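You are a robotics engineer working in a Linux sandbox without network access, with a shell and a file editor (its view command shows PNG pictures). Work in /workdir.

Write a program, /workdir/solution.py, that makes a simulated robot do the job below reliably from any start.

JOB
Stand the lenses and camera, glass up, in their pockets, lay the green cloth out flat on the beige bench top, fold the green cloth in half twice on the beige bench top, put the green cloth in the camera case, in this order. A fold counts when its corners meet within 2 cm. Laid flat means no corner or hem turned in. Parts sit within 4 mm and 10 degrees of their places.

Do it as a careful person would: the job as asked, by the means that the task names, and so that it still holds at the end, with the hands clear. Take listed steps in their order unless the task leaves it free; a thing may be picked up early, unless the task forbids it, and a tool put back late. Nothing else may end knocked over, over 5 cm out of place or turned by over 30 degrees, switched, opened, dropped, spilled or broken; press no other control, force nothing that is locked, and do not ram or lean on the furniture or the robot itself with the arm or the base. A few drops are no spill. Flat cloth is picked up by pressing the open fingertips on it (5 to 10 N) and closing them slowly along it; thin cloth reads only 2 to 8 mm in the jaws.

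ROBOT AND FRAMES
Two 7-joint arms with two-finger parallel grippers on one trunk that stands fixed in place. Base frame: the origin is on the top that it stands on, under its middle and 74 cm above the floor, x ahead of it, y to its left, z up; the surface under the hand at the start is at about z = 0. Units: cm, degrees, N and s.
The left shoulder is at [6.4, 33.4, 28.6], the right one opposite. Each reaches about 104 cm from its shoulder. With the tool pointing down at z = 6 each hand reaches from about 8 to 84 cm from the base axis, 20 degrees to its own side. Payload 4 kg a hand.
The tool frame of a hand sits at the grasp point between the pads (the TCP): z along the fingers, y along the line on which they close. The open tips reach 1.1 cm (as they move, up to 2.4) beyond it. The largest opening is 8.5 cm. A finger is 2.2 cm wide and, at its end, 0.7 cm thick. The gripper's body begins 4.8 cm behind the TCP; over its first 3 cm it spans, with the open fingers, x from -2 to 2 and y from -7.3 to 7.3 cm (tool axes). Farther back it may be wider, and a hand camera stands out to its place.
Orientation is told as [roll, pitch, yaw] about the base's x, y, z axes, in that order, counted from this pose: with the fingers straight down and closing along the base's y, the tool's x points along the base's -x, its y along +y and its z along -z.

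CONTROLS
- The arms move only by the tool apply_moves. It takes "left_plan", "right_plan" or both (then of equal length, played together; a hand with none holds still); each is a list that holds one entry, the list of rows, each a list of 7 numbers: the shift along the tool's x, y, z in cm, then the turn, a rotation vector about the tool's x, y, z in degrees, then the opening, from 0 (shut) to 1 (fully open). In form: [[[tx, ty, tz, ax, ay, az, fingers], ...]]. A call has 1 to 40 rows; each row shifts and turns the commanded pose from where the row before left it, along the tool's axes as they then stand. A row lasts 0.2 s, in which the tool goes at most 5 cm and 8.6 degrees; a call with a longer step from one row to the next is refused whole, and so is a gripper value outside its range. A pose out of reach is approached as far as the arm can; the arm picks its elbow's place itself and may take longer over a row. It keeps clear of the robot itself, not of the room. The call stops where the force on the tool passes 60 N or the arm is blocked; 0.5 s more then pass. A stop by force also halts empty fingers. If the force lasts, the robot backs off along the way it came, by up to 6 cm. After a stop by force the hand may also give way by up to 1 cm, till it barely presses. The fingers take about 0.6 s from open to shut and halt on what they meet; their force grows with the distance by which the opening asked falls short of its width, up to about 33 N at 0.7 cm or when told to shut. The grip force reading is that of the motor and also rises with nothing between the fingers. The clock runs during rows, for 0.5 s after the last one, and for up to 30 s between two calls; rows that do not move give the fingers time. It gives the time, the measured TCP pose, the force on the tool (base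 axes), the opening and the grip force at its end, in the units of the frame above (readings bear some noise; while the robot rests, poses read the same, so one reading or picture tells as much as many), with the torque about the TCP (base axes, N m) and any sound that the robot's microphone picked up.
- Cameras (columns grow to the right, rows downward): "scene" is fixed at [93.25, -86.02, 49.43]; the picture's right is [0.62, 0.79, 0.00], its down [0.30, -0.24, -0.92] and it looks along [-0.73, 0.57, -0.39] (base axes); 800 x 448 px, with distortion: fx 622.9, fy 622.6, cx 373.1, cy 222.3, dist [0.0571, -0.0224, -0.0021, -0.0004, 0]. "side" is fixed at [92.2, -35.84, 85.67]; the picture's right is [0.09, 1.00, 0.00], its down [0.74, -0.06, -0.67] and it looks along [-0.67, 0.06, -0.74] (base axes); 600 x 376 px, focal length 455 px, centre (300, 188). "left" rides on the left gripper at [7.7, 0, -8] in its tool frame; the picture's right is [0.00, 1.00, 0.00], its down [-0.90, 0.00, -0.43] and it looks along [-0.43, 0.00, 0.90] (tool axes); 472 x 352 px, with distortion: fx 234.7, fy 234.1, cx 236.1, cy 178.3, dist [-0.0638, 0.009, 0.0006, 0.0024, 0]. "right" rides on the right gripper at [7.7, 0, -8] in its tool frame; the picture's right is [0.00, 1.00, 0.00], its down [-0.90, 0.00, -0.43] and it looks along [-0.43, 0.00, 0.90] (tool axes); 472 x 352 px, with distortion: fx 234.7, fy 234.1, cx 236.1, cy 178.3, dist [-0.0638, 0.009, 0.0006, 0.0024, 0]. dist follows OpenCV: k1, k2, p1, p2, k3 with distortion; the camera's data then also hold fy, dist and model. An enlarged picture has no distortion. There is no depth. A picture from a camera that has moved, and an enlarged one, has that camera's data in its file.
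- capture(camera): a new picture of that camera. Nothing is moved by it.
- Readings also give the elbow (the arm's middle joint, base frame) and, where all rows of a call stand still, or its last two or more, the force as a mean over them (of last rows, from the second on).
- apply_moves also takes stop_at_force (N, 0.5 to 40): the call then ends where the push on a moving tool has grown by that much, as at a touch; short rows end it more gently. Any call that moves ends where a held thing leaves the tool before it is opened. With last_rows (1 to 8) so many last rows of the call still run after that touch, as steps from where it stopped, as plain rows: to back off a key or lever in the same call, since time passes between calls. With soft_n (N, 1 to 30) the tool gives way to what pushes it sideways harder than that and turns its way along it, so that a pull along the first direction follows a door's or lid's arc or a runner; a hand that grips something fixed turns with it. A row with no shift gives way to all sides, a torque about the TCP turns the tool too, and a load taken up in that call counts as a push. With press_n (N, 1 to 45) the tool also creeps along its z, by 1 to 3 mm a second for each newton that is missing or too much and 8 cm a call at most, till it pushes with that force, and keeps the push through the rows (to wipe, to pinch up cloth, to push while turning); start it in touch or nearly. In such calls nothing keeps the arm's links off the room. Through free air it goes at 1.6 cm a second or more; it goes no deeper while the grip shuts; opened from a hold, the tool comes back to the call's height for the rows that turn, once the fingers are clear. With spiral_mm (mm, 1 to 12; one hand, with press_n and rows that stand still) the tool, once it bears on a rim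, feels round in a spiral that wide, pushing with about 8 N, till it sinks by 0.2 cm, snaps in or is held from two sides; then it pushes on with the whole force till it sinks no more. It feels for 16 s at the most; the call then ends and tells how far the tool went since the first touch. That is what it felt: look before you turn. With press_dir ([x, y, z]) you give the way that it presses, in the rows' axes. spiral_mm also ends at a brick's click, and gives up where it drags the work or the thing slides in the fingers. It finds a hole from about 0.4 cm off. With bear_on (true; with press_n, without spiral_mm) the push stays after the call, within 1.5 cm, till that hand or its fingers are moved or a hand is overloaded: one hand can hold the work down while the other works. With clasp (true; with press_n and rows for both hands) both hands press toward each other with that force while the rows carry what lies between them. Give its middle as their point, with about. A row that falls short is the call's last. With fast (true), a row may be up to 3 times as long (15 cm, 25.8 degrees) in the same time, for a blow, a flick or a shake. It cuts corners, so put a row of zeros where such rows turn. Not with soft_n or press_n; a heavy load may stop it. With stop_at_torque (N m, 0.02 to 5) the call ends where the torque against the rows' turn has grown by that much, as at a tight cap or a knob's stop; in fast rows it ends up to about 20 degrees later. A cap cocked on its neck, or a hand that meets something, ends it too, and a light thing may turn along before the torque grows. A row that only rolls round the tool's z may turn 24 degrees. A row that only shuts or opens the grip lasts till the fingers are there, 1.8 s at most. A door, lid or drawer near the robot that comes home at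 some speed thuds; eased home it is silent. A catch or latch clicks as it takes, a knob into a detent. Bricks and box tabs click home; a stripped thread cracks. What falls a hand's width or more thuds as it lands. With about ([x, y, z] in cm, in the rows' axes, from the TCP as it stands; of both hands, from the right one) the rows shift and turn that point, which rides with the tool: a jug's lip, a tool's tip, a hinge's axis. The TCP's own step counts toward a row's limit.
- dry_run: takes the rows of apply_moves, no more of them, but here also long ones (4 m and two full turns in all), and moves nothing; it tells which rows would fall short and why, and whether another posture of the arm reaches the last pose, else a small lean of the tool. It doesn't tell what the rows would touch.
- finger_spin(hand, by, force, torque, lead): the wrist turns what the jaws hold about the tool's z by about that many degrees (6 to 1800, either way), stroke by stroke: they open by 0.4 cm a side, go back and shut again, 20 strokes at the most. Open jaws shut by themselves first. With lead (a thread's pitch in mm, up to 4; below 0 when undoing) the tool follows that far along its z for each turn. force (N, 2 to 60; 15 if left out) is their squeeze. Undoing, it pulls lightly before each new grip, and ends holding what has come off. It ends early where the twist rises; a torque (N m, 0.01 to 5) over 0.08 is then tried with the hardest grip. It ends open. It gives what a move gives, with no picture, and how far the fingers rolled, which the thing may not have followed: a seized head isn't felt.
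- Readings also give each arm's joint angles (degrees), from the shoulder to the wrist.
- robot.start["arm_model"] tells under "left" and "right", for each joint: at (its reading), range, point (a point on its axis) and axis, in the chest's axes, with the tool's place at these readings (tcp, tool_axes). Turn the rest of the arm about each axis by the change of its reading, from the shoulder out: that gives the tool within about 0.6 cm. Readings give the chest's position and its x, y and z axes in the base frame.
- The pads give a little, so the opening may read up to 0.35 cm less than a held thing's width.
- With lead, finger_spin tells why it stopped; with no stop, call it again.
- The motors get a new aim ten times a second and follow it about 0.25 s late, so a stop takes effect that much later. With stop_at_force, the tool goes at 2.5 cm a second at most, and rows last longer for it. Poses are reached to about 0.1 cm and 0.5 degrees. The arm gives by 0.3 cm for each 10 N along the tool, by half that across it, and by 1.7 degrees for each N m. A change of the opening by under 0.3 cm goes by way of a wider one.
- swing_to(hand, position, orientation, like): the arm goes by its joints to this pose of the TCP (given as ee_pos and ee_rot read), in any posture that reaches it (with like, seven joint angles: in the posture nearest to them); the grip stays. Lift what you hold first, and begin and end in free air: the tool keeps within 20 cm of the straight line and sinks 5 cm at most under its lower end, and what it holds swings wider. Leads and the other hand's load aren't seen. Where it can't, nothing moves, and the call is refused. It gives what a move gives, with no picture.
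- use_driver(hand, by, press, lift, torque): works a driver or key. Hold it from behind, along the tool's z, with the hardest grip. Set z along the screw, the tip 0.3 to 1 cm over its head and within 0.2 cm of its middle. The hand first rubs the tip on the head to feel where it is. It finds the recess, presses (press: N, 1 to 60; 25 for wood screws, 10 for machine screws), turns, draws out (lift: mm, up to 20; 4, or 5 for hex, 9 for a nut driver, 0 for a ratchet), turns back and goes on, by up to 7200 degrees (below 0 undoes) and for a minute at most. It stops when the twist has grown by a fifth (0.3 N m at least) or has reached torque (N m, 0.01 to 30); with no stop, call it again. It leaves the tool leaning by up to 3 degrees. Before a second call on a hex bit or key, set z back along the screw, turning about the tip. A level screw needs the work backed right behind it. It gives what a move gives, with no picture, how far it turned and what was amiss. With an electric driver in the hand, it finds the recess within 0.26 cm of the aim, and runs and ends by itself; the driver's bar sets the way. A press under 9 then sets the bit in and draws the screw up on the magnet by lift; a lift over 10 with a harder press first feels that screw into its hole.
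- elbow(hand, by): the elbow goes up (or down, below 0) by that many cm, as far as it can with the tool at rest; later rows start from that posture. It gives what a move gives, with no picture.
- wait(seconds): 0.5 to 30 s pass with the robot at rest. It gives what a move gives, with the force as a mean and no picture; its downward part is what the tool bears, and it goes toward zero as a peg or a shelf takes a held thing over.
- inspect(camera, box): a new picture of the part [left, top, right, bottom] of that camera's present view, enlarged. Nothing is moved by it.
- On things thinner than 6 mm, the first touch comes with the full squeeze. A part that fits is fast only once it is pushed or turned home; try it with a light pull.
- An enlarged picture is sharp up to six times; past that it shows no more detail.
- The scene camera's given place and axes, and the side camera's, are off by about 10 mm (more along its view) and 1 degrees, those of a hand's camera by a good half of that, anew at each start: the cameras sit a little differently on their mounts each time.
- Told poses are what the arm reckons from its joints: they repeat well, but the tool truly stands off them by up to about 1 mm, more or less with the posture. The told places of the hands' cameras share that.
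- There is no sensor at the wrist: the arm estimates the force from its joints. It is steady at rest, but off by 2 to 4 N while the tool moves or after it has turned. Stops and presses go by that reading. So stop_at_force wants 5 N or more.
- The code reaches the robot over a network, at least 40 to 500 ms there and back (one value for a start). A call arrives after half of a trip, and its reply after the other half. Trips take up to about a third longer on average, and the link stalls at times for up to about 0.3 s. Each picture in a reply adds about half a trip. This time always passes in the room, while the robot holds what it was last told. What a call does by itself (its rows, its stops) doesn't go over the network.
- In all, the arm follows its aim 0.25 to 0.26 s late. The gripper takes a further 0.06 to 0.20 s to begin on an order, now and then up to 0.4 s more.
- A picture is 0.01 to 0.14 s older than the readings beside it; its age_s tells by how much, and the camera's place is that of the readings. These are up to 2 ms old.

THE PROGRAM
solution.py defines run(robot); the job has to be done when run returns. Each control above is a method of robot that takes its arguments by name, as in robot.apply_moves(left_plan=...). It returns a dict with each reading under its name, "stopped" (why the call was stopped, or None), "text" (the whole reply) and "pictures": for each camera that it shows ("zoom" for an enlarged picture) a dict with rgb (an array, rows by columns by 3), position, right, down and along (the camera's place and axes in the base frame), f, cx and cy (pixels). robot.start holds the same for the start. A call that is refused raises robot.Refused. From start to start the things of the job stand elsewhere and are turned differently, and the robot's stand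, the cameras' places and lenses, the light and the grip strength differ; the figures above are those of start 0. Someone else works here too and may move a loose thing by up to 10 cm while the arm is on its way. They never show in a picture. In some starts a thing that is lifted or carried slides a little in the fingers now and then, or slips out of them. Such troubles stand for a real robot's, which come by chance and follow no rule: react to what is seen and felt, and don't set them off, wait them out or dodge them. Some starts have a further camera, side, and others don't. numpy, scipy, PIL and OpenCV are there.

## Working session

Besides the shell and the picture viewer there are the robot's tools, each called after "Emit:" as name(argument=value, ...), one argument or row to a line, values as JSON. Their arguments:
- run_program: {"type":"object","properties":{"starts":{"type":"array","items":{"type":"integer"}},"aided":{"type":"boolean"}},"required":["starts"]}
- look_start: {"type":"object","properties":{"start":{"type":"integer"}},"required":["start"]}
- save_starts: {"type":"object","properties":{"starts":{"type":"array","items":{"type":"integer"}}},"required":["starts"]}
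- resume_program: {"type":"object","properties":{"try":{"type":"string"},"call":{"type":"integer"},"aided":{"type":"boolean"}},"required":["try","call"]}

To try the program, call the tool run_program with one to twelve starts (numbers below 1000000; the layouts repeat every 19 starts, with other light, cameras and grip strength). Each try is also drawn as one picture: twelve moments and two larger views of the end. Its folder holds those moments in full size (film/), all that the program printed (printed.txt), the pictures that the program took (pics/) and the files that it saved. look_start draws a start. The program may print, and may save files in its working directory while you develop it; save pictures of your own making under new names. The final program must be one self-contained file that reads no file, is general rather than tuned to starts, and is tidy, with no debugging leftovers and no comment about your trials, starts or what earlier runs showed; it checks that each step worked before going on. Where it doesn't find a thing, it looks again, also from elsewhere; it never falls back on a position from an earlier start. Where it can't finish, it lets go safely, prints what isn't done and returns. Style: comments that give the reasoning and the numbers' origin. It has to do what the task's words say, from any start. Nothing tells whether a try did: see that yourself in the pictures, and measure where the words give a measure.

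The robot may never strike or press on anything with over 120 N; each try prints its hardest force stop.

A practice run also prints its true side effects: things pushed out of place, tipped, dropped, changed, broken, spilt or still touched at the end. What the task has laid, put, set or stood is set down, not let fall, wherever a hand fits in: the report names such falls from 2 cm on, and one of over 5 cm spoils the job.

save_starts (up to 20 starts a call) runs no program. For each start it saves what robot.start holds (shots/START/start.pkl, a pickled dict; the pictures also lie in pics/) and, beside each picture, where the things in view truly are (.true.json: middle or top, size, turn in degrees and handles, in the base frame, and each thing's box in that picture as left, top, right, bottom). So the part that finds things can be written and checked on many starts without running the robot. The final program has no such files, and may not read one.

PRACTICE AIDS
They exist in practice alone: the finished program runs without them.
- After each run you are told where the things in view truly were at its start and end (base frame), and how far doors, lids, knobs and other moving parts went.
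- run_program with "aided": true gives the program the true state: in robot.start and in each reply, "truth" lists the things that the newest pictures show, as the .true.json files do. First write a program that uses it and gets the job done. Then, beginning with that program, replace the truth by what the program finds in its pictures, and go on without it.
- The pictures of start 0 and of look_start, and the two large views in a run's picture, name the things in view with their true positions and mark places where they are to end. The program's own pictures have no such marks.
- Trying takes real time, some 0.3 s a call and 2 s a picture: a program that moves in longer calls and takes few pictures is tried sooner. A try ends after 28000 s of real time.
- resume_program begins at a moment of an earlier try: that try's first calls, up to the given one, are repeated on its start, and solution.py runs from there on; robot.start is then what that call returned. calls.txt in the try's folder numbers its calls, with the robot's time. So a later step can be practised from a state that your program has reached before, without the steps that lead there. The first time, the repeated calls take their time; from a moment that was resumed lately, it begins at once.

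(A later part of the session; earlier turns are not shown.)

```bash
cd /workdir && cat src/g_pinch.py src/e_scene.py
```

```text
# ---------------------------------------------------------------- holding the cloth

# The fingers come down opening cm apart on a line with the bearing way, and meet at spot. At an
# edge the outer one is lower by drop, to reach the bench beside the cloth. route lists the places
# that they are to be carried through, each with the turn (degrees) that they have made by then.
Pinch = collections.namedtuple("Pinch", "spot way opening at_edge drop route")
HOVER = 5.0
# What the shut fingers read: 0.00 to 0.03 cm on nothing, up to 0.21 on two layers, 0.24 to 0.32 on
# four, and about 1 if the outer layer is wedged across them, which leaves the inner one loose.
ANY_LAYERS, FOUR_LAYERS = (0.04, FULL_OPENING), (0.225, 0.45)


def edge_pinch(place, inward, bite, route=(), drop=0.13):
    """One finger holds the cloth down, bite cm inside its edge; the other sweeps the edge up to it."""
    return Pinch(place + bite * heading(inward), inward, bite + 1.4, True, drop, route)


def ridge_pinch(spot, across, opening):
    """Both fingers stand on the cloth and push up a ridge between them."""
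    return Pinch(spot, across, opening, False, 0.0, ())


def clearance(balls, others):
    return (length(balls[0][:, None] - others[0]) - balls[1][:, None] - others[1]).min()


class Fingers:
    """Pinches the cloth, carries it and lets it go."""

    def __init__(self, scene):
        self.scene, self.rig = scene, scene.rig

    def tip(self, hand):
        p, axes = self.rig.pose(hand)
        return p + tip_reach(0) * axes[:, 2]

    def holds(self, hand, widths=ANY_LAYERS):
        rig = self.rig
        return rig.opening[hand] == 0 and widths[0] < rig.width(hand) < widths[1] and rig.squeeze(hand) > 1

    def poses(self, hand, pinch, relief):
        """Costs and poses for touching down, the cheapest first. The tool may only tilt about the
        line on which it closes, so that both fingers touch."""
        way = heading(pinch.way)
        middle = pinch.spot - pinch.at_edge * pinch.opening / 2 * way
        roll = turn(heading(pinch.way - 90), np.degrees(pinch.drop / pinch.opening))
        options = []
        for flip, tilt in itertools.product((90, -90), range(-48, 49, 4)):
            axes = roll @ turn(way, tilt) @ tool_axes(pinch.way + flip)
            p = middle - axes @ (-np.clip(5 * axes[2, 0], -0.7, 0.7), 0, tip_reach(pinch.opening))
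            p[2] = self.scene.case.height(middle) - axes[2, 2] * tip_reach(pinch.opening) + 1.1 * abs(axes[2, 0])
            load = max(strain(hand, p + up * UP, axes) for up in (0, HOVER))
            later = 0
            for place, turned in pinch.route if load < 1.3 else ():
                pose = easy_pose(hand, place, turn(UP, turned) @ axes, pinch.way + turned)
                later = max(later, strain(hand, *pose))
                # A last joint that has to go the long way round would wring the cloth.
                if later < 2 and abs(posture(hand, *pose)[6] - posture(hand, p, axes)[6]) > 180:
                    later = 3
            points = posed(hand_skin(round(pinch.opening, 1)), (p, axes))
            blocked = relief.room(points, 0.4) < -0.3 or relief.cramped(points)
            cost = 300 * max(load - 0.97, 0) + 150 * max(later - 0.97, 0) + 2 * load + tilt ** 2 / 40 + 200 * blocked
            options.append((cost, (p, axes)))
        return sorted(options, key=lambda option: option[0])

    def plan(self, pinches):
        """The cost of these pinches, and poses for them that keep the two hands apart."""
        rig, relief = self.rig, self.scene.relief()
        options = []
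        for hand in HANDS:
            if hand in pinches:
                pinch = pinches[hand]
                follow = pinch.at_edge * pinch.opening / 2 * heading(pinch.way)
                options.append([(cost, (p, axes), arm_balls(hand, p + follow, axes, pinch.opening))
                                for cost, (p, axes) in self.poses(hand, pinch, relief)[:36]])
            else:
                options.append([(0, rig.pose(hand), arm_balls(hand, *rig.pose(hand), rig.width(hand)))])
        cost, left, right = min(((left[0] + right[0] + 20 * max(3 - clearance(left[2], right[2]), 0), left[1], right[1])
                                 for left, right in itertools.product(*options)), key=lambda pair: pair[0])
        return cost, {"left": left, "right": right}

    def take(self, outline, pinches, widths=ANY_LAYERS):
        """Pinches the cloth with each hand named, after a close look from each. A hand whose
        fingers don't read between these widths tries again."""
        rig = self.rig
        cost, poses = self.plan(pinches)
        print("take", pinches, cost, [lean_and_yaw(poses[hand][1]) for hand in pinches])
        if cost > 70 * len(pinches):
            raise Trouble("the cloth can't be reached there")
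        for hand in sorted(pinches, reverse=True):
            p, axes = poses[hand]
            self.scene.travel(hand, (p + HOVER * UP, axes), round(pinches[hand].opening, 1))
            poses[hand] = p + outline.shift_in(rig.look(hand), pinches[hand].spot), axes
        to_do = dict(pinches)
        for roll in (3, -3, 3, -3):
            self.pinch(to_do, poses)
            to_do = {hand: pinch for hand, pinch in to_do.items() if not self.holds(hand, widths)}
            if not to_do:
                return
            for hand, pinch in to_do.items():
                p, axes = poses[hand]
                if pinch.at_edge:  # deeper, and by turns harder on the bench and on the cloth
                    poses[hand] = p + 0.5 * heading(pinch.way), turn(heading(pinch.way - 90), roll) @ axes
                elif self.holds(hand):  # the ridge stands, and is made a little higher
                    poses[hand], to_do[hand] = raised(rig.pose(hand), -0.7), pinch._replace(opening=3.0)
        if not all(map(self.holds, pinches)):
            raise Trouble("the fingers get no hold of the cloth")

    def pinch(self, pinches, poses):
        """Touches down at these poses and closes the fingers along the bench; those of both hands at
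        once, since the cloth follows the first to close."""
        rig = self.rig
        rig.glide({hand: [(*raised(poses[hand], up), pinch.opening) for up in (0.7 + 1.8 * pinch.at_edge, 0.7)]
                   for hand, pinch in pinches.items()}, speed=10, rest=1)
        error = {hand: float(np.clip(rig.force(hand)[2], -2.5, 5)) for hand in pinches}  # nothing is touched yet
        down = {hand: (-poses[hand][1][2]).tolist() for hand in pinches}
        closed = {}
        for hand, pinch in pinches.items():
            rig.move({hand: [rig.pose(hand)]}, rest=5, press_n=error[hand] + 8, press_dir=down[hand])
            p, axes = rig.pose(hand)
            # The tool backs off as the closing tips advance, and at an edge it follows the outer finger.
            closed[hand] = [(p + pinch.at_edge * pinch.opening / 2 * heading(pinch.way)
                             - (tip_reach(0) - tip_reach(pinch.opening)) * axes[:, 2], axes, 0.0)]
        rig.move(closed, speed=3, rest=1, press_n=float(np.mean(list(error.values()))) + 8,
                 press_dir=unit(np.sum(list(down.values()), axis=0)).tolist())
        for hand, up in itertools.product(pinches, (0.15, 0.25, 0.25)):
            # Only a first touch under 0.6 cm comes with the full squeeze.
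            if rig.squeeze(hand) < 14 or rig.width(hand) > FOUR_LAYERS[1] and up < 0.2:
                print("regrip", rig.width(hand), rig.squeeze(hand))
                rig.move({hand: [(*raised(rig.pose(hand), up), opening) for opening in (rig.width(hand) + 0.4, 0.0)]},
                         rest=1)
        rig.move({hand: [raised(rig.pose(hand), 1.2)] for hand in pinches}, speed=3)
        for hand in pinches:
            print("pinch", hand, rig.width(hand), rig.squeeze(hand), self.tip(hand))

    def carry(self, ways, speed=15, **options):
        """Takes each hand named through its list of steps, each the arguments of easy_pose."""
        self.rig.glide({hand: [easy_pose(hand, np.array(tip, float), *more) for tip, *more in way]
                        for hand, way in ways.items()}, speed=speed, **options)
        if not all(map(self.holds, ways)):
            raise Trouble("the cloth has slipped out")

    def release(self, hands, onward, smooth=False):
        """Opens the fingers and goes on by onward, which tips the pinched end over and outward.
        With smooth, the trailing finger goes as far again, low enough to stroke it flat."""
        rig = self.rig
        rig.move({hand: [(*rig.pose(hand), 4.0)] for hand in hands}, speed=10, rest=1)
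        ways = {}
        for hand in hands:
            steps = ((1, -0.5), (1.4, -1), (2, -1), (2, 9)) if smooth else ((1, 0.3), (1, 9))
            ways[hand] = [easy_pose(hand, self.tip(hand) + far * onward + up * UP, rig.pose(hand)[1])
                          for far, up in steps]
            ways[hand][1:-1] = [raised(pose, 0.2 - posed(hand_skin(4.0), pose)[:, 2].min()) for pose in ways[hand][1:-1]]
        rig.move(ways, speed=12)


# ---------------------------------------------------------------- what stands where

class Relief:
    """The heights of everything on the bench, on a raster."""

    LOW, HIGH, STEP = np.array([-15.0, -100.0]), np.array([95.0, 100.0]), 0.2

    def __init__(self, case, parts):
        grid = plane_grid(self.LOW, self.HIGH, self.STEP, 0)
        self.heights = case.height(grid).astype(np.float32)
        for part in sorted(parts, key=lambda part: np.vstack(part.bodies())[:, 2].max()):
            corners = np.vstack(part.bodies())
            cv2.fillConvexPoly(self.heights, cv2.convexHull(self.cells(corners)[:, ::-1].copy()),
                               corners[:, 2].max())
        self.wall_y = case.board.origin[1] + 63  # on the left, at the bench's end
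        self.widened = {}

    def cells(self, points):
        cells = np.round((points[..., :2] - self.LOW) / self.STEP).astype(np.int32)
        return np.clip(cells, 0, np.array(self.heights.shape, np.int32) - 1)

    def room(self, points, margin):
        """How far the lowest of these points is above whatever stands within margin of it."""
        if margin not in self.widened:
            size = 2 * round(margin / self.STEP) + 1
            self.widened[margin] = cv2.dilate(self.heights,
                                              cv2.getStructuringElement(cv2.MORPH_ELLIPSE, (size, size)))
        return (points[:, 2] - self.widened[margin][tuple(self.cells(points).T)]).min()

    def cramped(self, points):
        """Whether any of these points comes near the wall, the trunk or an arm's column."""
        columns = np.array([np.zeros(3), *map(shoulder, HANDS)])
        return points[:, 1].max() > self.wall_y - 3 or length((points[:, None] - columns)[..., :2]).min() < 8


def posed(points, pose):
    return pose[0] + points @ pose[1].T


def raised(pose, by):
    return pose[0] + by * UP, pose[1]


def low_way(hand, start, end, points, relief, spare):
    """Poses from start to above end, just so high that these points, which ride with the tool,
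    pass spare cm over and beside everything. The way bends round the arm's own column."""
    poses = between(hand, start, end, np.linspace(0, 1, 41))
    spokes = np.array([at_height(p - WRIST * axes[:, 2] - shoulder(hand), 0) for p, axes in poses])
    lack = np.maximum(min(length(spokes[0]), length(spokes[-1]), 32) - length(spokes), 0)
    poses = [(p + push, axes) for (p, axes), push in zip(poses, lack[:, None] * unit(spokes))]
    needed = [pose[0][2] + spare - relief.room(posed(points, pose), spare) for pose in poses]
    level = max((z for z, (p, _) in zip(needed, poses) if z > p[2]), default=0)
    return [(at_height(p, max(p[2], z)), axes)
            for z, (p, axes) in zip([level] * 6 + needed[-1:], poses[::8] + poses[-1:])]


class Scene:
    """What is known of the bench, and the ways across it."""

    def __init__(self, rig):
        self.rig = rig
        self.case = None
        self.parts = {}

    def relief(self, without=None):
        return Relief(self.case, [part for name, part in self.parts.items() if name != without])

    def travel(self, hand, pose, opening=FULL_OPENING):
        """Takes the empty hand to a pose, or as far above it as clears everything by 1.6 cm."""
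        rig = self.rig
        if length(rig.pose(hand)[0] - pose[0]) + length(turn_between(rig.pose(hand)[1], pose[1])) < 1:
            return
        points = np.vstack([hand_skin(opening), hand_skin(round(rig.width(hand), 1))])
        relief = self.relief()
        p, axes = rig.pose(hand)
        way = [(p, axes)]
        if axes[2, 0] > 0.5 and axes[:, 2] @ unit(at_height(p - shoulder(hand), 0)) > 0.6:
            # A wrist that is bent back comes forward the way it went.
            way += low_way(hand, way[0], easy_pose(hand, p, tool_axes(easy_yaw(hand, p))), points, relief, 1.6)
        way += low_way(hand, way[-1], pose, points, relief, 1.6)
        rig.glide({hand: way[1:2] + [(*step, opening) for step in way[2:]]}, rest=1)
        rig.raise_elbow(hand)

    def park(self, hand):
        """Takes a hand to its own side, out of the other's way and sight."""
        y = self.case.origin[1]
        p = np.array([33, max(y + 50, 40) if hand == "left" else min(y - 45, -35), 36.0])
        self.travel(hand, (p, tool_axes(easy_yaw(hand, p))))

    def look_at(self, hand, target, distance, slant=0.0, toward=0.0, twist=0.0, points=None):
        self.travel(hand, viewpoint(hand, target, distance, slant, toward, twist))
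        return self.rig.look(hand, points)

    def get_bearings(self):
        """Unwinds the wrists, finds the case, and calibrates each hand's camera on its foam."""
        rig = self.rig
        rig.swing("right", np.array([40, -45, 40.0]), tool_axes(180))
        rig.swing("left", np.array([43, 12, 40.0]), tool_axes(180))
        self.case = self.search_case("left")
        for hand in ("right", "left"):
            self.park(OTHER[hand])
            for _ in range(3):
                if self.calibrate(hand):
                    break
                self.case = self.search_case(hand)
            else:
                raise Trouble(f"the {hand} camera's pictures of the case don't agree")

    def search_case(self, hand):
        first = 12 if self.case is None else self.case.origin[1]
        for y in (first, first - 15, first + 15):
            self.rig.glide({hand: [easy_pose(hand, np.array([43, y, 37.6]), tool_axes(180))]}, rest=1)
            case = find_case(self.rig.look(hand))
            if case:
                return case
        raise Trouble("the case isn't to be seen")

    def calibrate(self, hand):
        rig, strip = self.rig, self.case.strip()
        outward = bearing(strip.mean(axis=0) - shoulder(hand))
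        views, pad_views = [], []
        for way in ((25, 22, outward + 90, -70), (34, 0, 0, 0), (25, 22, outward - 90, 70)):
            self.travel(hand, viewpoint(hand, strip.mean(axis=0), *way), 4.0)
            views.append(rig.look(hand, strip))
            pad_views.append(rig.look(hand, posed(box_points([0, 0, 0.5], [1.2, 3.8, 2.0]), rig.pose(hand))))
        rig.mount[hand][:] = 0
        case, share = fit_case(views, [find_strip(view, self.case) for view in views],
                               mounts=[rig.mount[hand]], pad_views=pad_views)
        print("calibrated", hand, case.pose, share, rig.mount[hand])
        if share < 0.6:
            rig.mount[hand][:] = 0
            return False
        self.case = case
        return True

    def seat(self, name):
        """The part as it stands in its pocket."""
        return Part(name, self.case.pocket(name) + SHAPES[name][1] / 2 * UP, self.case.axes)

    def seated(self, name):
        """Whether the part was last seen in its pocket, inside the job's 4 mm and 10 degrees."""
        part = self.parts.get(name)
        return part is not None and length(part.middle - self.seat(name).middle) < 0.35 and part.tilt < 8

    def follow_case(self, case):
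        """Takes a new measure of the case; what sits in its pockets has gone along."""
        seated = list(filter(self.seated, SHAPES))
        case.board = self.case.board
        self.case = case
        self.parts.update({name: self.seat(name) for name in seated})

    def measure_case(self, hand):
        """Finds the case again from above, also if it was moved. The grip stays."""
        rig = self.rig
        for enough in (0.87, 0.8, 0.7):  # the long sides alone make up 0.77
            strip = self.case.strip()
            self.travel(hand, viewpoint(hand, strip.mean(axis=0), 27, 15, 180), rig.opening[hand])
            view = rig.look(hand, strip)
            case, share = max((fit_case([view], [guess], self.parts.values())
                               for guess in (self.case, find_strip(view, self.case))), key=lambda fit: fit[1])
            print("case", case.pose, share)
            if share > enough:
                return self.follow_case(case)
            self.follow_case(self.search_case(hand))
        raise Trouble("the pockets aren't to be seen")

    def check_pockets(self, hand):
        """Measures the parts believed to be in their pockets, and forgets those that aren't there."""
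        self.rig.move({hand: [(*raised(self.rig.pose(hand), 2), FULL_OPENING)]})
        self.measure_case(hand)
        for name in list(filter(self.seated, SHAPES)):
            seat = self.seat(name)
            view = self.rig.look(hand, box_points(seat.middle + UP, 3.0))
            # Held upright and at the seat's height, one that leans or stands high shows off to one side.
            self.parts[name], share = refit_part(
                seat, view, self.hiding(view, seat),
                lambda part: 10 * np.r_[part.middle[2] - seat.middle[2], 2 * part.axis[:2]],
                all_round(0.15), (0.15, 0.12))
            print("pocket", name, self.parts[name].middle - seat.middle, self.parts[name].tilt, share)
            if share < 0.72 or not self.seated(name):
                del self.parts[name]

    def hiding(self, view, part):
        """A mask of where the fingers, nearer parts or a pocket's walls hide this part."""
        distance = length(part.middle - view.eye)
        mask = view.fingers() | view.cover(
            body for other in self.parts.values() for body in other.bodies()
            if other.name != part.name and length(other.middle - view.eye) < distance)
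        if within(self.case.to_own(part.middle), *Case.FOAM):
            points = part.to_base(1.15 * skin(part.name, 0.3)[0])
            if points[:, 2].min() < Case.FOAM_Z - 1:
                mask |= 1 - view.cover([points[points[:, 2] > Case.FOAM_Z + 0.3]])
        return mask
```

```bash
cd /workdir && cat src/h_cloth.py src/i_main.py
```

```text
# ---------------------------------------------------------------- spreading and folding the cloth

CLOTH = 35.1  # its side, measured lying flat
NEAR_LEFT, NEAR_RIGHT, FAR_RIGHT, FAR_LEFT = range(4)
UNTIDY, FLAT, HALVED, QUARTERED, PACKED = range(5)


class Folding:
    """Lays the cloth flat, folds it twice and puts it in the case.

    All of it is done by one move: hang the cloth in front of the bench and draw it in over the
    edge. What hangs is pulled straight by its own weight, so nothing can turn under."""

    CORNER_BITE, HEM_BITE, R1, R2, T_BITE, T_DROP, SWERVE, ROUNDS, LEFT_YAW = 2.4, 2.2, 3.5, 6.5, 3.2, 0.3, -50, 14, 125

    def __init__(self, scene):
        self.scene, self.rig, self.fingers = scene, scene.rig, Fingers(scene)
        # The work is done to the right of the board, where both arms reach.
        self.board_y = scene.case.board.to_base([0, Case.BOARD[0][1], 0])[1]
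        self.left_y = min(self.board_y - 3.5, -17)
        self.middle = np.array([25, scene.case.origin[1] - 60, 0])  # where to look first
        self.edge_x = None
        self.stage = UNTIDY

    def run(self):
        """Looks at the cloth and does the step that is due, over and over."""
        tries = 0  # at this stage; after two, the cloth is shaken out afresh
        for _ in range(self.ROUNDS):
            try:
                self.put_down()
                self.edge_x = self.edge_x or self.find_edge()
                outline = self.survey()
                stage = self.judge(outline)
                tries, self.stage = 1 + tries * (stage == self.stage), stage
                if stage == PACKED:
                    return
                if stage > UNTIDY and tries < 3:
                    (self.halve, self.quarter, self.pack)[stage - FLAT](outline)
                elif self.nearly_flat(outline) and tries < 3:
                    self.lay_again(outline)
                else:
                    self.stage, tries = UNTIDY, 0
                    self.shake_out(outline)
            except Trouble as trouble:
                print(f"Looking again: {trouble}.")

    def find_edge(self):
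        self.make_room()
        for x, y in ((50, -20), (58, -12), (44, -26)):
            spot = np.array([x, self.left_y + y, 0])
            edge_x = front_edge(self.scene.look_at("right", spot, 44), spot[1])
            if edge_x:
                return edge_x
        raise Trouble("the bench's front edge isn't to be seen")

    def make_room(self):
        self.scene.travel("left", (np.array([40, max(self.left_y, self.middle[1]) + 32, 30]), tool_axes(150)))

    def see(self, hand, middle, distance):
        """The outline in a picture from above that is about square to the bench, or None."""
        twist = wrap(180 - easy_yaw(hand, middle)) if hand == "right" else 0
        view = self.scene.look_at(hand, middle, distance, twist=twist)
        rim = cloth_rim(view)
        return None if rim is None else Outline(view, rim, self.scene.case.height(Outline(view, rim).middle) + 0.15)

    def survey(self):
        """The whole outline, wherever on the bench the cloth is."""
        distance = (47, 40, 30, 30)[self.stage]
        for first in [self.middle] + [np.array([35, self.board_y + y, 0]) for y in (-20, -50, 10)]:
            self.middle = first
            for _ in range(3):
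                self.make_room()
                outline = self.see("right", self.middle - (1.5, 0, 0), distance)
                distance = 47
                if outline is None:
                    break
                off, self.middle = length(outline.middle - self.middle), outline.middle
                if not outline.cut_off and off < 6:
                    return outline
        raise Trouble("the cloth isn't to be seen")

    def judge(self, outline):
        """The stage that the outline shows: the next one, still the same, or else UNTIDY."""
        corners, gaps = outline.corners()
        sides = length(corners - np.roll(corners, -1, axis=0))
        on_bench = corners[:, 0].max() < self.edge_x + 0.7 and corners[:, 1].max() < self.board_y + 0.5
        # Its top is up to 1.5 cm over the floor, so at the wall it shows 0.6 cm beyond it.
        in_case = within(self.scene.case.to_own(outline.points), *Case.BAY, 0.6).all()
        for stage in (self.stage + 1, self.stage):
            # Corners that miss each other by the 2 cm allowed add 1 cm across the fold and 2 cm along it.
            wanted, slack = {UNTIDY: (0, 0), FLAT: (35.3, 1.3), HALVED: ((35.5, 17.4), (1.7, 1.4)),
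                             QUARTERED: (18.1, 1.5), PACKED: (18.1, 1.8)}[stage]
            if (np.all(abs(sides.reshape(2, 2) - wanted) < slack) and (in_case if stage == PACKED else on_bench)
                    and max(*gaps, outline.waviness(corners)) < (1.3 if stage == FLAT else 1.8)):
                return stage
        return UNTIDY

    def nearly_flat(self, outline):
        """Whether the far hem lies straight from corner to corner."""
        corners, gaps = outline.corners()
        return (outline.area > 0.7 * CLOTH ** 2 and gaps[[FAR_LEFT, FAR_RIGHT]].max() < 2
                and abs(length(corners[FAR_LEFT] - corners[FAR_RIGHT]) - CLOTH) < 1.7)

    def routes(self, tips, hang, end, swerve=0, over=0):
        """For each hand the places that its fingertips pass from tips on, each with the bearing in
        which the cloth is to trail: straight up, so that nothing is dragged askew; out, till after
        three steps it hangs, hang cm long, in front of the bench; and in, till the left one is at end.
        The way bends by swerve degrees at its end, and passes over something over cm high."""
        line = at_height(tips[1] - tips[0], 0)
        skew = wrap(bearing(line) + 90)
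        x, y, z = end
        aside = 0.08 * swerve  # so that the hand on the inside of the curve doesn't back up
        lifted = at_height(tips[0], min(hang + 4, 20))
        out = np.array([self.edge_x + 5, y + aside, hang + 4 + over])
        steps = [(lifted, skew), ((lifted + out) / 2, skew / 2), (out, 0),
                 (at_height(out, min(0.45 * hang, 12) + over), 0), ((self.edge_x, out[1], 5 + over), 0)]
        if swerve:
            steps += [((x - 1, out[1], 3.5), 0), ((x - 2, y + 0.8 * aside, 3.2), swerve / 3),
                      ((x - 1.6, y + 0.4 * aside, 3.0), swerve / 1.5), (end, swerve)]
        else:
            steps += [((x + 6, y, 3.5 + over), 0), ((x + 3, y, z + 1.2), 0), (end, 0)]
        return {hand: [(left + k * length(line) * heading(trail - 90), trail) for left, trail in steps]
                for k, hand in enumerate(HANDS)}

    def draw_in(self, outline, pinches, widths, *way):
        """Makes these pinches, the left hand's first, and takes the cloth along the routes for that
        way. Both hands move as one piece and lean only as the cloth can bend: it keeps any shear."""
        fingers = self.fingers
        routes = self.routes([pinch.spot for pinch in pinches], *way)
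        fingers.take(outline, {
            hand: pinch._replace(route=[(place, trail - route[0][1]) for place, trail in (*route[:3:2], route[-1])])
            for pinch, (hand, route) in zip(pinches, routes.items())}, widths)
        ways = {hand: [(place, turn(UP, trail - route[0][1]) @ self.rig.pose(hand)[1], trail) for place, trail in route]
                for hand, route in self.routes(list(map(fingers.tip, HANDS)), *way).items()}
        fingers.carry({hand: steps[:1] for hand, steps in ways.items()}, speed=12, rest=1)
        self.hanging()
        fingers.carry({hand: steps[1:3] for hand, steps in ways.items()}, rest=2)
        self.hanging()
        fingers.carry({hand: steps[3:] for hand, steps in ways.items()})

    def stretch_and_lay(self, yaws, hang, span):
        """Hangs what the hands hold in front of the bench, with the tools at these yaws, pulls it
        taut, to this span at most, and draws it in."""
        fingers = self.fingers

        def ways(tips, steps):
            return {hand: [(place, tool_axes(yaw + trail)) for place, trail in route[steps]]
                    for yaw, (hand, route) in zip(yaws, self.routes(tips, hang, self.corner_goal("left")).items())}

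        fingers.carry(ways(list(map(fingers.tip, HANDS)), slice(3)), rest=2)
        left = fingers.tip("left")
        self.rig.move({"right": [easy_pose("right", left - (0, span, 0), tool_axes(yaws[1]))]},
                      speed=2.5, stop_at_force=8)
        print("stretched", length(fingers.tip("right") - fingers.tip("left")) - 0.8)
        self.hanging()
        fingers.carry(ways([left, fingers.tip("right") + (0, 0.8, 0)], slice(3, None)))

    def hanging(self):
        pass

    def take_first(self, hand, outline, pinches):
        """Makes the first of these pinches that the hand can get at, a little askew if need be."""
        for wanted in pinches:
            edge = wanted.spot - wanted.at_edge * (wanted.opening - 1.4) * heading(wanted.way)
            options = [wanted._replace(spot=edge + turn(UP, off) @ (wanted.spot - edge), way=wanted.way + off)
                       for off in (0, 20, -20, 40, -40)]
            costs = [abs(pinch.way - wanted.way) / 4 + self.fingers.plan({hand: pinch})[0] for pinch in options]
            if min(costs) < 60 and edge[0] < self.edge_x - 1:
                return self.fingers.take(outline, {hand: options[np.argmin(costs)]})
        raise Trouble("the cloth can't be got at")

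    def shake_out(self, outline):
        """Gets two neighbouring corners into the hands and lays the cloth out.

        Hung from a point of its hem, its lowest point is a corner. Hung from both, its lowest point
        is a neighbour of that corner."""
        fingers = self.fingers
        tips = sorted(outline.tips(), key=lambda tip: tip.angle / 10 - length(tip.place - outline.middle)
                      - 0.3 * tip.place[0])
        pinches = [edge_pinch(tip.place, tip.inward, 3.0) for tip in tips if tip.place[1] < self.board_y - 3]
        if outline.area > min(450, 0.8 * np.prod(cv2.minAreaRect(outline.points[:, :2].astype(np.float32))[1])):
            # It lies spread or folded. A low ridge takes the top layer alone; and it is made well
            # off a corner, since hung from two opposite ones, the others hang together.
            hems = [outline.beside(tip.place, along) for along in (12, -12)
                    for tip in sorted(tips, key=lambda tip: tip.place @ heading(135))]
            pinches = [ridge_pinch(hem.place + 4 * heading(hem.inward), hem.inward + 90, 3.2) for hem in hems]
        self.take_first("right", outline, pinches + [ridge_pinch((outline.middle + tip.place) / 2, 90, 5.0) for tip in tips])

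        tail, outline = self.trail()
        self.take_first("left", outline, [edge_pinch(tail.place, tail.inward, self.CORNER_BITE)])
        self.stretch_and_lay((180, 150), 31, 40)
        fingers.release(["right"], 2.5 * heading(180))

        self.middle = np.array([40, self.left_y - CLOTH / 2, 0])
        outline = self.see("right", self.middle + (2, -3, 0), 38)
        if outline is None:
            raise Trouble("the cloth isn't to be seen")
        apex = max(outline.tips(180), key=lambda tip: tip.place[0] - tip.angle / 20)
        print("apex", apex, length(apex.place - fingers.tip("left")))
        if apex.angle > 125 or not 26 < length(apex.place - fingers.tip("left")) < CLOTH + 1:
            raise Trouble("the lowest point wasn't the next corner")
        self.take_first("right", outline, [edge_pinch(apex.place, apex.inward, self.CORNER_BITE,
                                                      [(self.corner_goal("right"), wrap(180 - apex.inward))])])
        # Either hem of the left corner may lead to the right hand; this yaw is a quarter turn from both.
        self.stretch_and_lay((self.LEFT_YAW, 90), CLOTH - 2, CLOTH - 3)
        self.smooth_out()

    def trail(self):
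        """Draws what the right hand holds over the bench's edge; gives its tail's tip and the outline."""
        fingers, y = self.fingers, self.left_y - 7
        start, axes = fingers.tip("right"), tool_axes(165)
        # It hangs up to 47 cm long, its corners up to 10 cm off the plumb line.
        out = self.edge_x + 11
        fingers.carry({"right": [((max(start[0], 34), start[1] + np.clip(y - start[1], -5, 5), 33), axes),
                                 ((48, y, 49), axes), ((out, y, 48), axes)]}, speed=20, rest=2)
        self.hanging()
        fingers.carry({"right": [((out, y, 18), axes), ((33, y, 16), axes)]}, speed=20)
        self.middle = np.array([40, y - 5, 0])
        for z in (19, 25, 31):
            fingers.carry({"right": [((24, y - 14, z), axes)]})
            outline = self.see("left", np.array([46, y - 3, 0]), 34)
            if outline is not None:
                tail = max(outline.tips(180), key=lambda tip: tip.place @ heading(15) - tip.angle / 20)
                print("tail", tail)
                if tail.place[0] < self.edge_x - 5:
                    return tail, outline
        raise Trouble("the cloth's tail isn't to be seen")

    def corner_goal(self, hand):
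        """Where a hand brings its corner for the cloth to lie 1.5 cm inside the bench's edge."""
        y = self.left_y - 2 - (hand == "right") * (CLOTH - 4)
        return np.array([self.edge_x - 1.5 - CLOTH + 1.6, y, 1.8])

    def smooth_out(self):
        self.fingers.release(HANDS, 2.5 * heading(180), smooth=True)
        self.middle = np.array([self.edge_x - 2 - CLOTH / 2, self.left_y - CLOTH / 2, 0])

    def lay_again(self, outline):
        """Lays the cloth out by its far hem, which the last laying left straight."""
        corners, gaps = outline.corners()
        hem = corners[FAR_RIGHT] - corners[FAR_LEFT]
        # The fingers keep off a corner or side that is turned in, or they would crease it so.
        insets = 1.8 + np.maximum(1.4 * gaps - 0.7, 0) + max(CLOTH - 0.7 - length(hem), 0)
        pinches = [edge_pinch(outline.beside(corners[k] + side * insets[k] * unit(hem)).place, bearing(hem) - 90,
                              self.HEM_BITE) for k, side in ((FAR_LEFT, 1), (FAR_RIGHT, -1))]
        self.draw_in(outline, pinches, ANY_LAYERS, CLOTH - self.HEM_BITE - 1,
                     (self.edge_x - 1.5 - CLOTH + self.HEM_BITE, self.left_y - insets[FAR_LEFT], 1.8))
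        self.smooth_out()

    def fold(self, outline, sides, pivot, opening, widths, end_x, swerve=0):
        """Lifts the line between the middles of these two sides, the left hand's first. Both halves
        then hang from it, corner to corner, and are laid down together.

        The cloth keeps the shear that it lies with, so the line is turned most of the way toward
        square to the sides, about the point that lies the share pivot along it."""
        ends = sides.mean(axis=1)
        line = ends[1] - ends[0]
        across = unit((sides[:, 1] - sides[:, 0]).sum(axis=0))
        ends -= 0.7 * (line @ across) * np.outer((-pivot, 1 - pivot), across)
        along = unit(ends[1] - ends[0])
        pinches = [ridge_pinch(end + ((outline.beside(end).place - end) @ along + inset) * along, bearing(along) + 90, opening)
                   for end, inset in zip(ends, (2.2, -2.2))]
        self.draw_in(outline, pinches, widths, (CLOTH - opening) / 2, (end_x, self.left_y - 1.5, 1.8), swerve)
        self.middle = at_height(sum(map(self.fingers.tip, HANDS)) / 2 + (CLOTH / 4 - opening / 2) * heading(swerve), 0)
        self.fingers.release(HANDS, (2 + opening / 7) * heading(180 + swerve))

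    def halve(self, outline):
        sides = outline.corners()[0][[[NEAR_LEFT, FAR_LEFT], [NEAR_RIGHT, FAR_RIGHT]], :]
        self.fold(outline, sides, 0.5, self.R1, ANY_LAYERS, self.edge_x - 14, self.SWERVE)

    def quarter(self, outline):
        sides = outline.corners()[0][[[NEAR_RIGHT, NEAR_LEFT], [FAR_RIGHT, FAR_LEFT]], :]
        self.fold(outline, sides, 1.0, self.R2, FOUR_LAYERS, self.edge_x - 18)

    def pack(self, outline):
        """Lifts the folded cloth by its last fold and draws it into the case over the rim."""
        scene = self.scene
        scene.measure_case("left")
        bay = scene.case.to_base([*np.mean(Case.BAY, axis=0), Case.BAY_Z])
        left, right = outline.corners()[0][:2]
        half = length(right - left) / 2 - 2.1
        pinches = [edge_pinch(outline.beside((left + right) / 2 + side * half * unit(left - right)).place,
                              bearing(right - left) + 90, self.T_BITE, drop=self.T_DROP) for side in (1, -1)]
        self.draw_in(outline, pinches, FOUR_LAYERS, CLOTH / 2 - 2, bay + (self.T_BITE - CLOTH / 4 - 0.6, half, 2), 0, 3)
        self.middle = at_height(bay, 0)
        self.fingers.release(HANDS, 0)

    def put_down(self):
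        """If a step was broken off: takes an empty hand out of the way, brings what is still held over
        the work place, and lets go of it."""
        fingers, rig = self.fingers, self.rig
        tips = {hand: fingers.tip(hand) for hand in HANDS if fingers.holds(hand)}
        for hand in HANDS:
            if hand not in tips and (tips or fingers.tip(hand)[2] < 6):
                rig.move({hand: [(*easy_pose(hand, fingers.tip(hand) + (0, SIDE[hand] * aside, 6), rig.pose(hand)[1]), 4.0)
                                 for aside in (0, 10)]})
        if tips and max(tip[2] for tip in tips.values()) > 3.5:
            x, y, z = np.max(list(tips.values()), axis=0)
            aside = min(self.left_y - (4 if len(tips) == 2 else 10) - y, 0)
            rig.move({hand: [easy_pose(hand, at_height(tip + (to_x - x, aside, 0), height), rig.pose(hand)[1])
                             for to_x, height in ((x, max(z, 8)), (40, max(z, 25)), (32, 3))]
                      for hand, tip in tips.items()}, speed=15)
        if tips:
            fingers.release(tips, 2.5 * heading(180))


# ---------------------------------------------------------------- the job

def attempt(step, times=2):
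    """Runs a step, and again if it meets trouble. Tells whether it got through."""
    for _ in range(times):
        try:
            step()
            return True
        except Trouble as trouble:
            print(f"Trouble: {trouble}.")
    return False


def run(robot):
    rig = Rig(robot)
    scene = Scene(rig)
    if not attempt(scene.get_bearings):
        print("Nothing is done: the case wasn't found.")
        return
    stowing, folding = Stowing(scene), Folding(scene)
    stowing.run()
    attempt(lambda: let_go(rig))
    if all(map(scene.seated, SHAPES)):
        folding.run()
        attempt(folding.put_down)
        attempt(lambda: scene.park("left"))
        attempt(lambda: scene.check_pockets("right"))
        stowing.run()  # in case a part has been knocked since
        attempt(lambda: let_go(rig))
    for hand in HANDS:
        attempt(lambda: scene.park(hand))
    undone = [f"standing the {name} in its pocket" for name in SHAPES if not scene.seated(name)]
    undone += ["laying the cloth flat", "the first fold", "the second fold", "putting the cloth in the case"][folding.stage:]
    print("Not done: " + "; ".join(undone) + "." if undone else "All done.")
```

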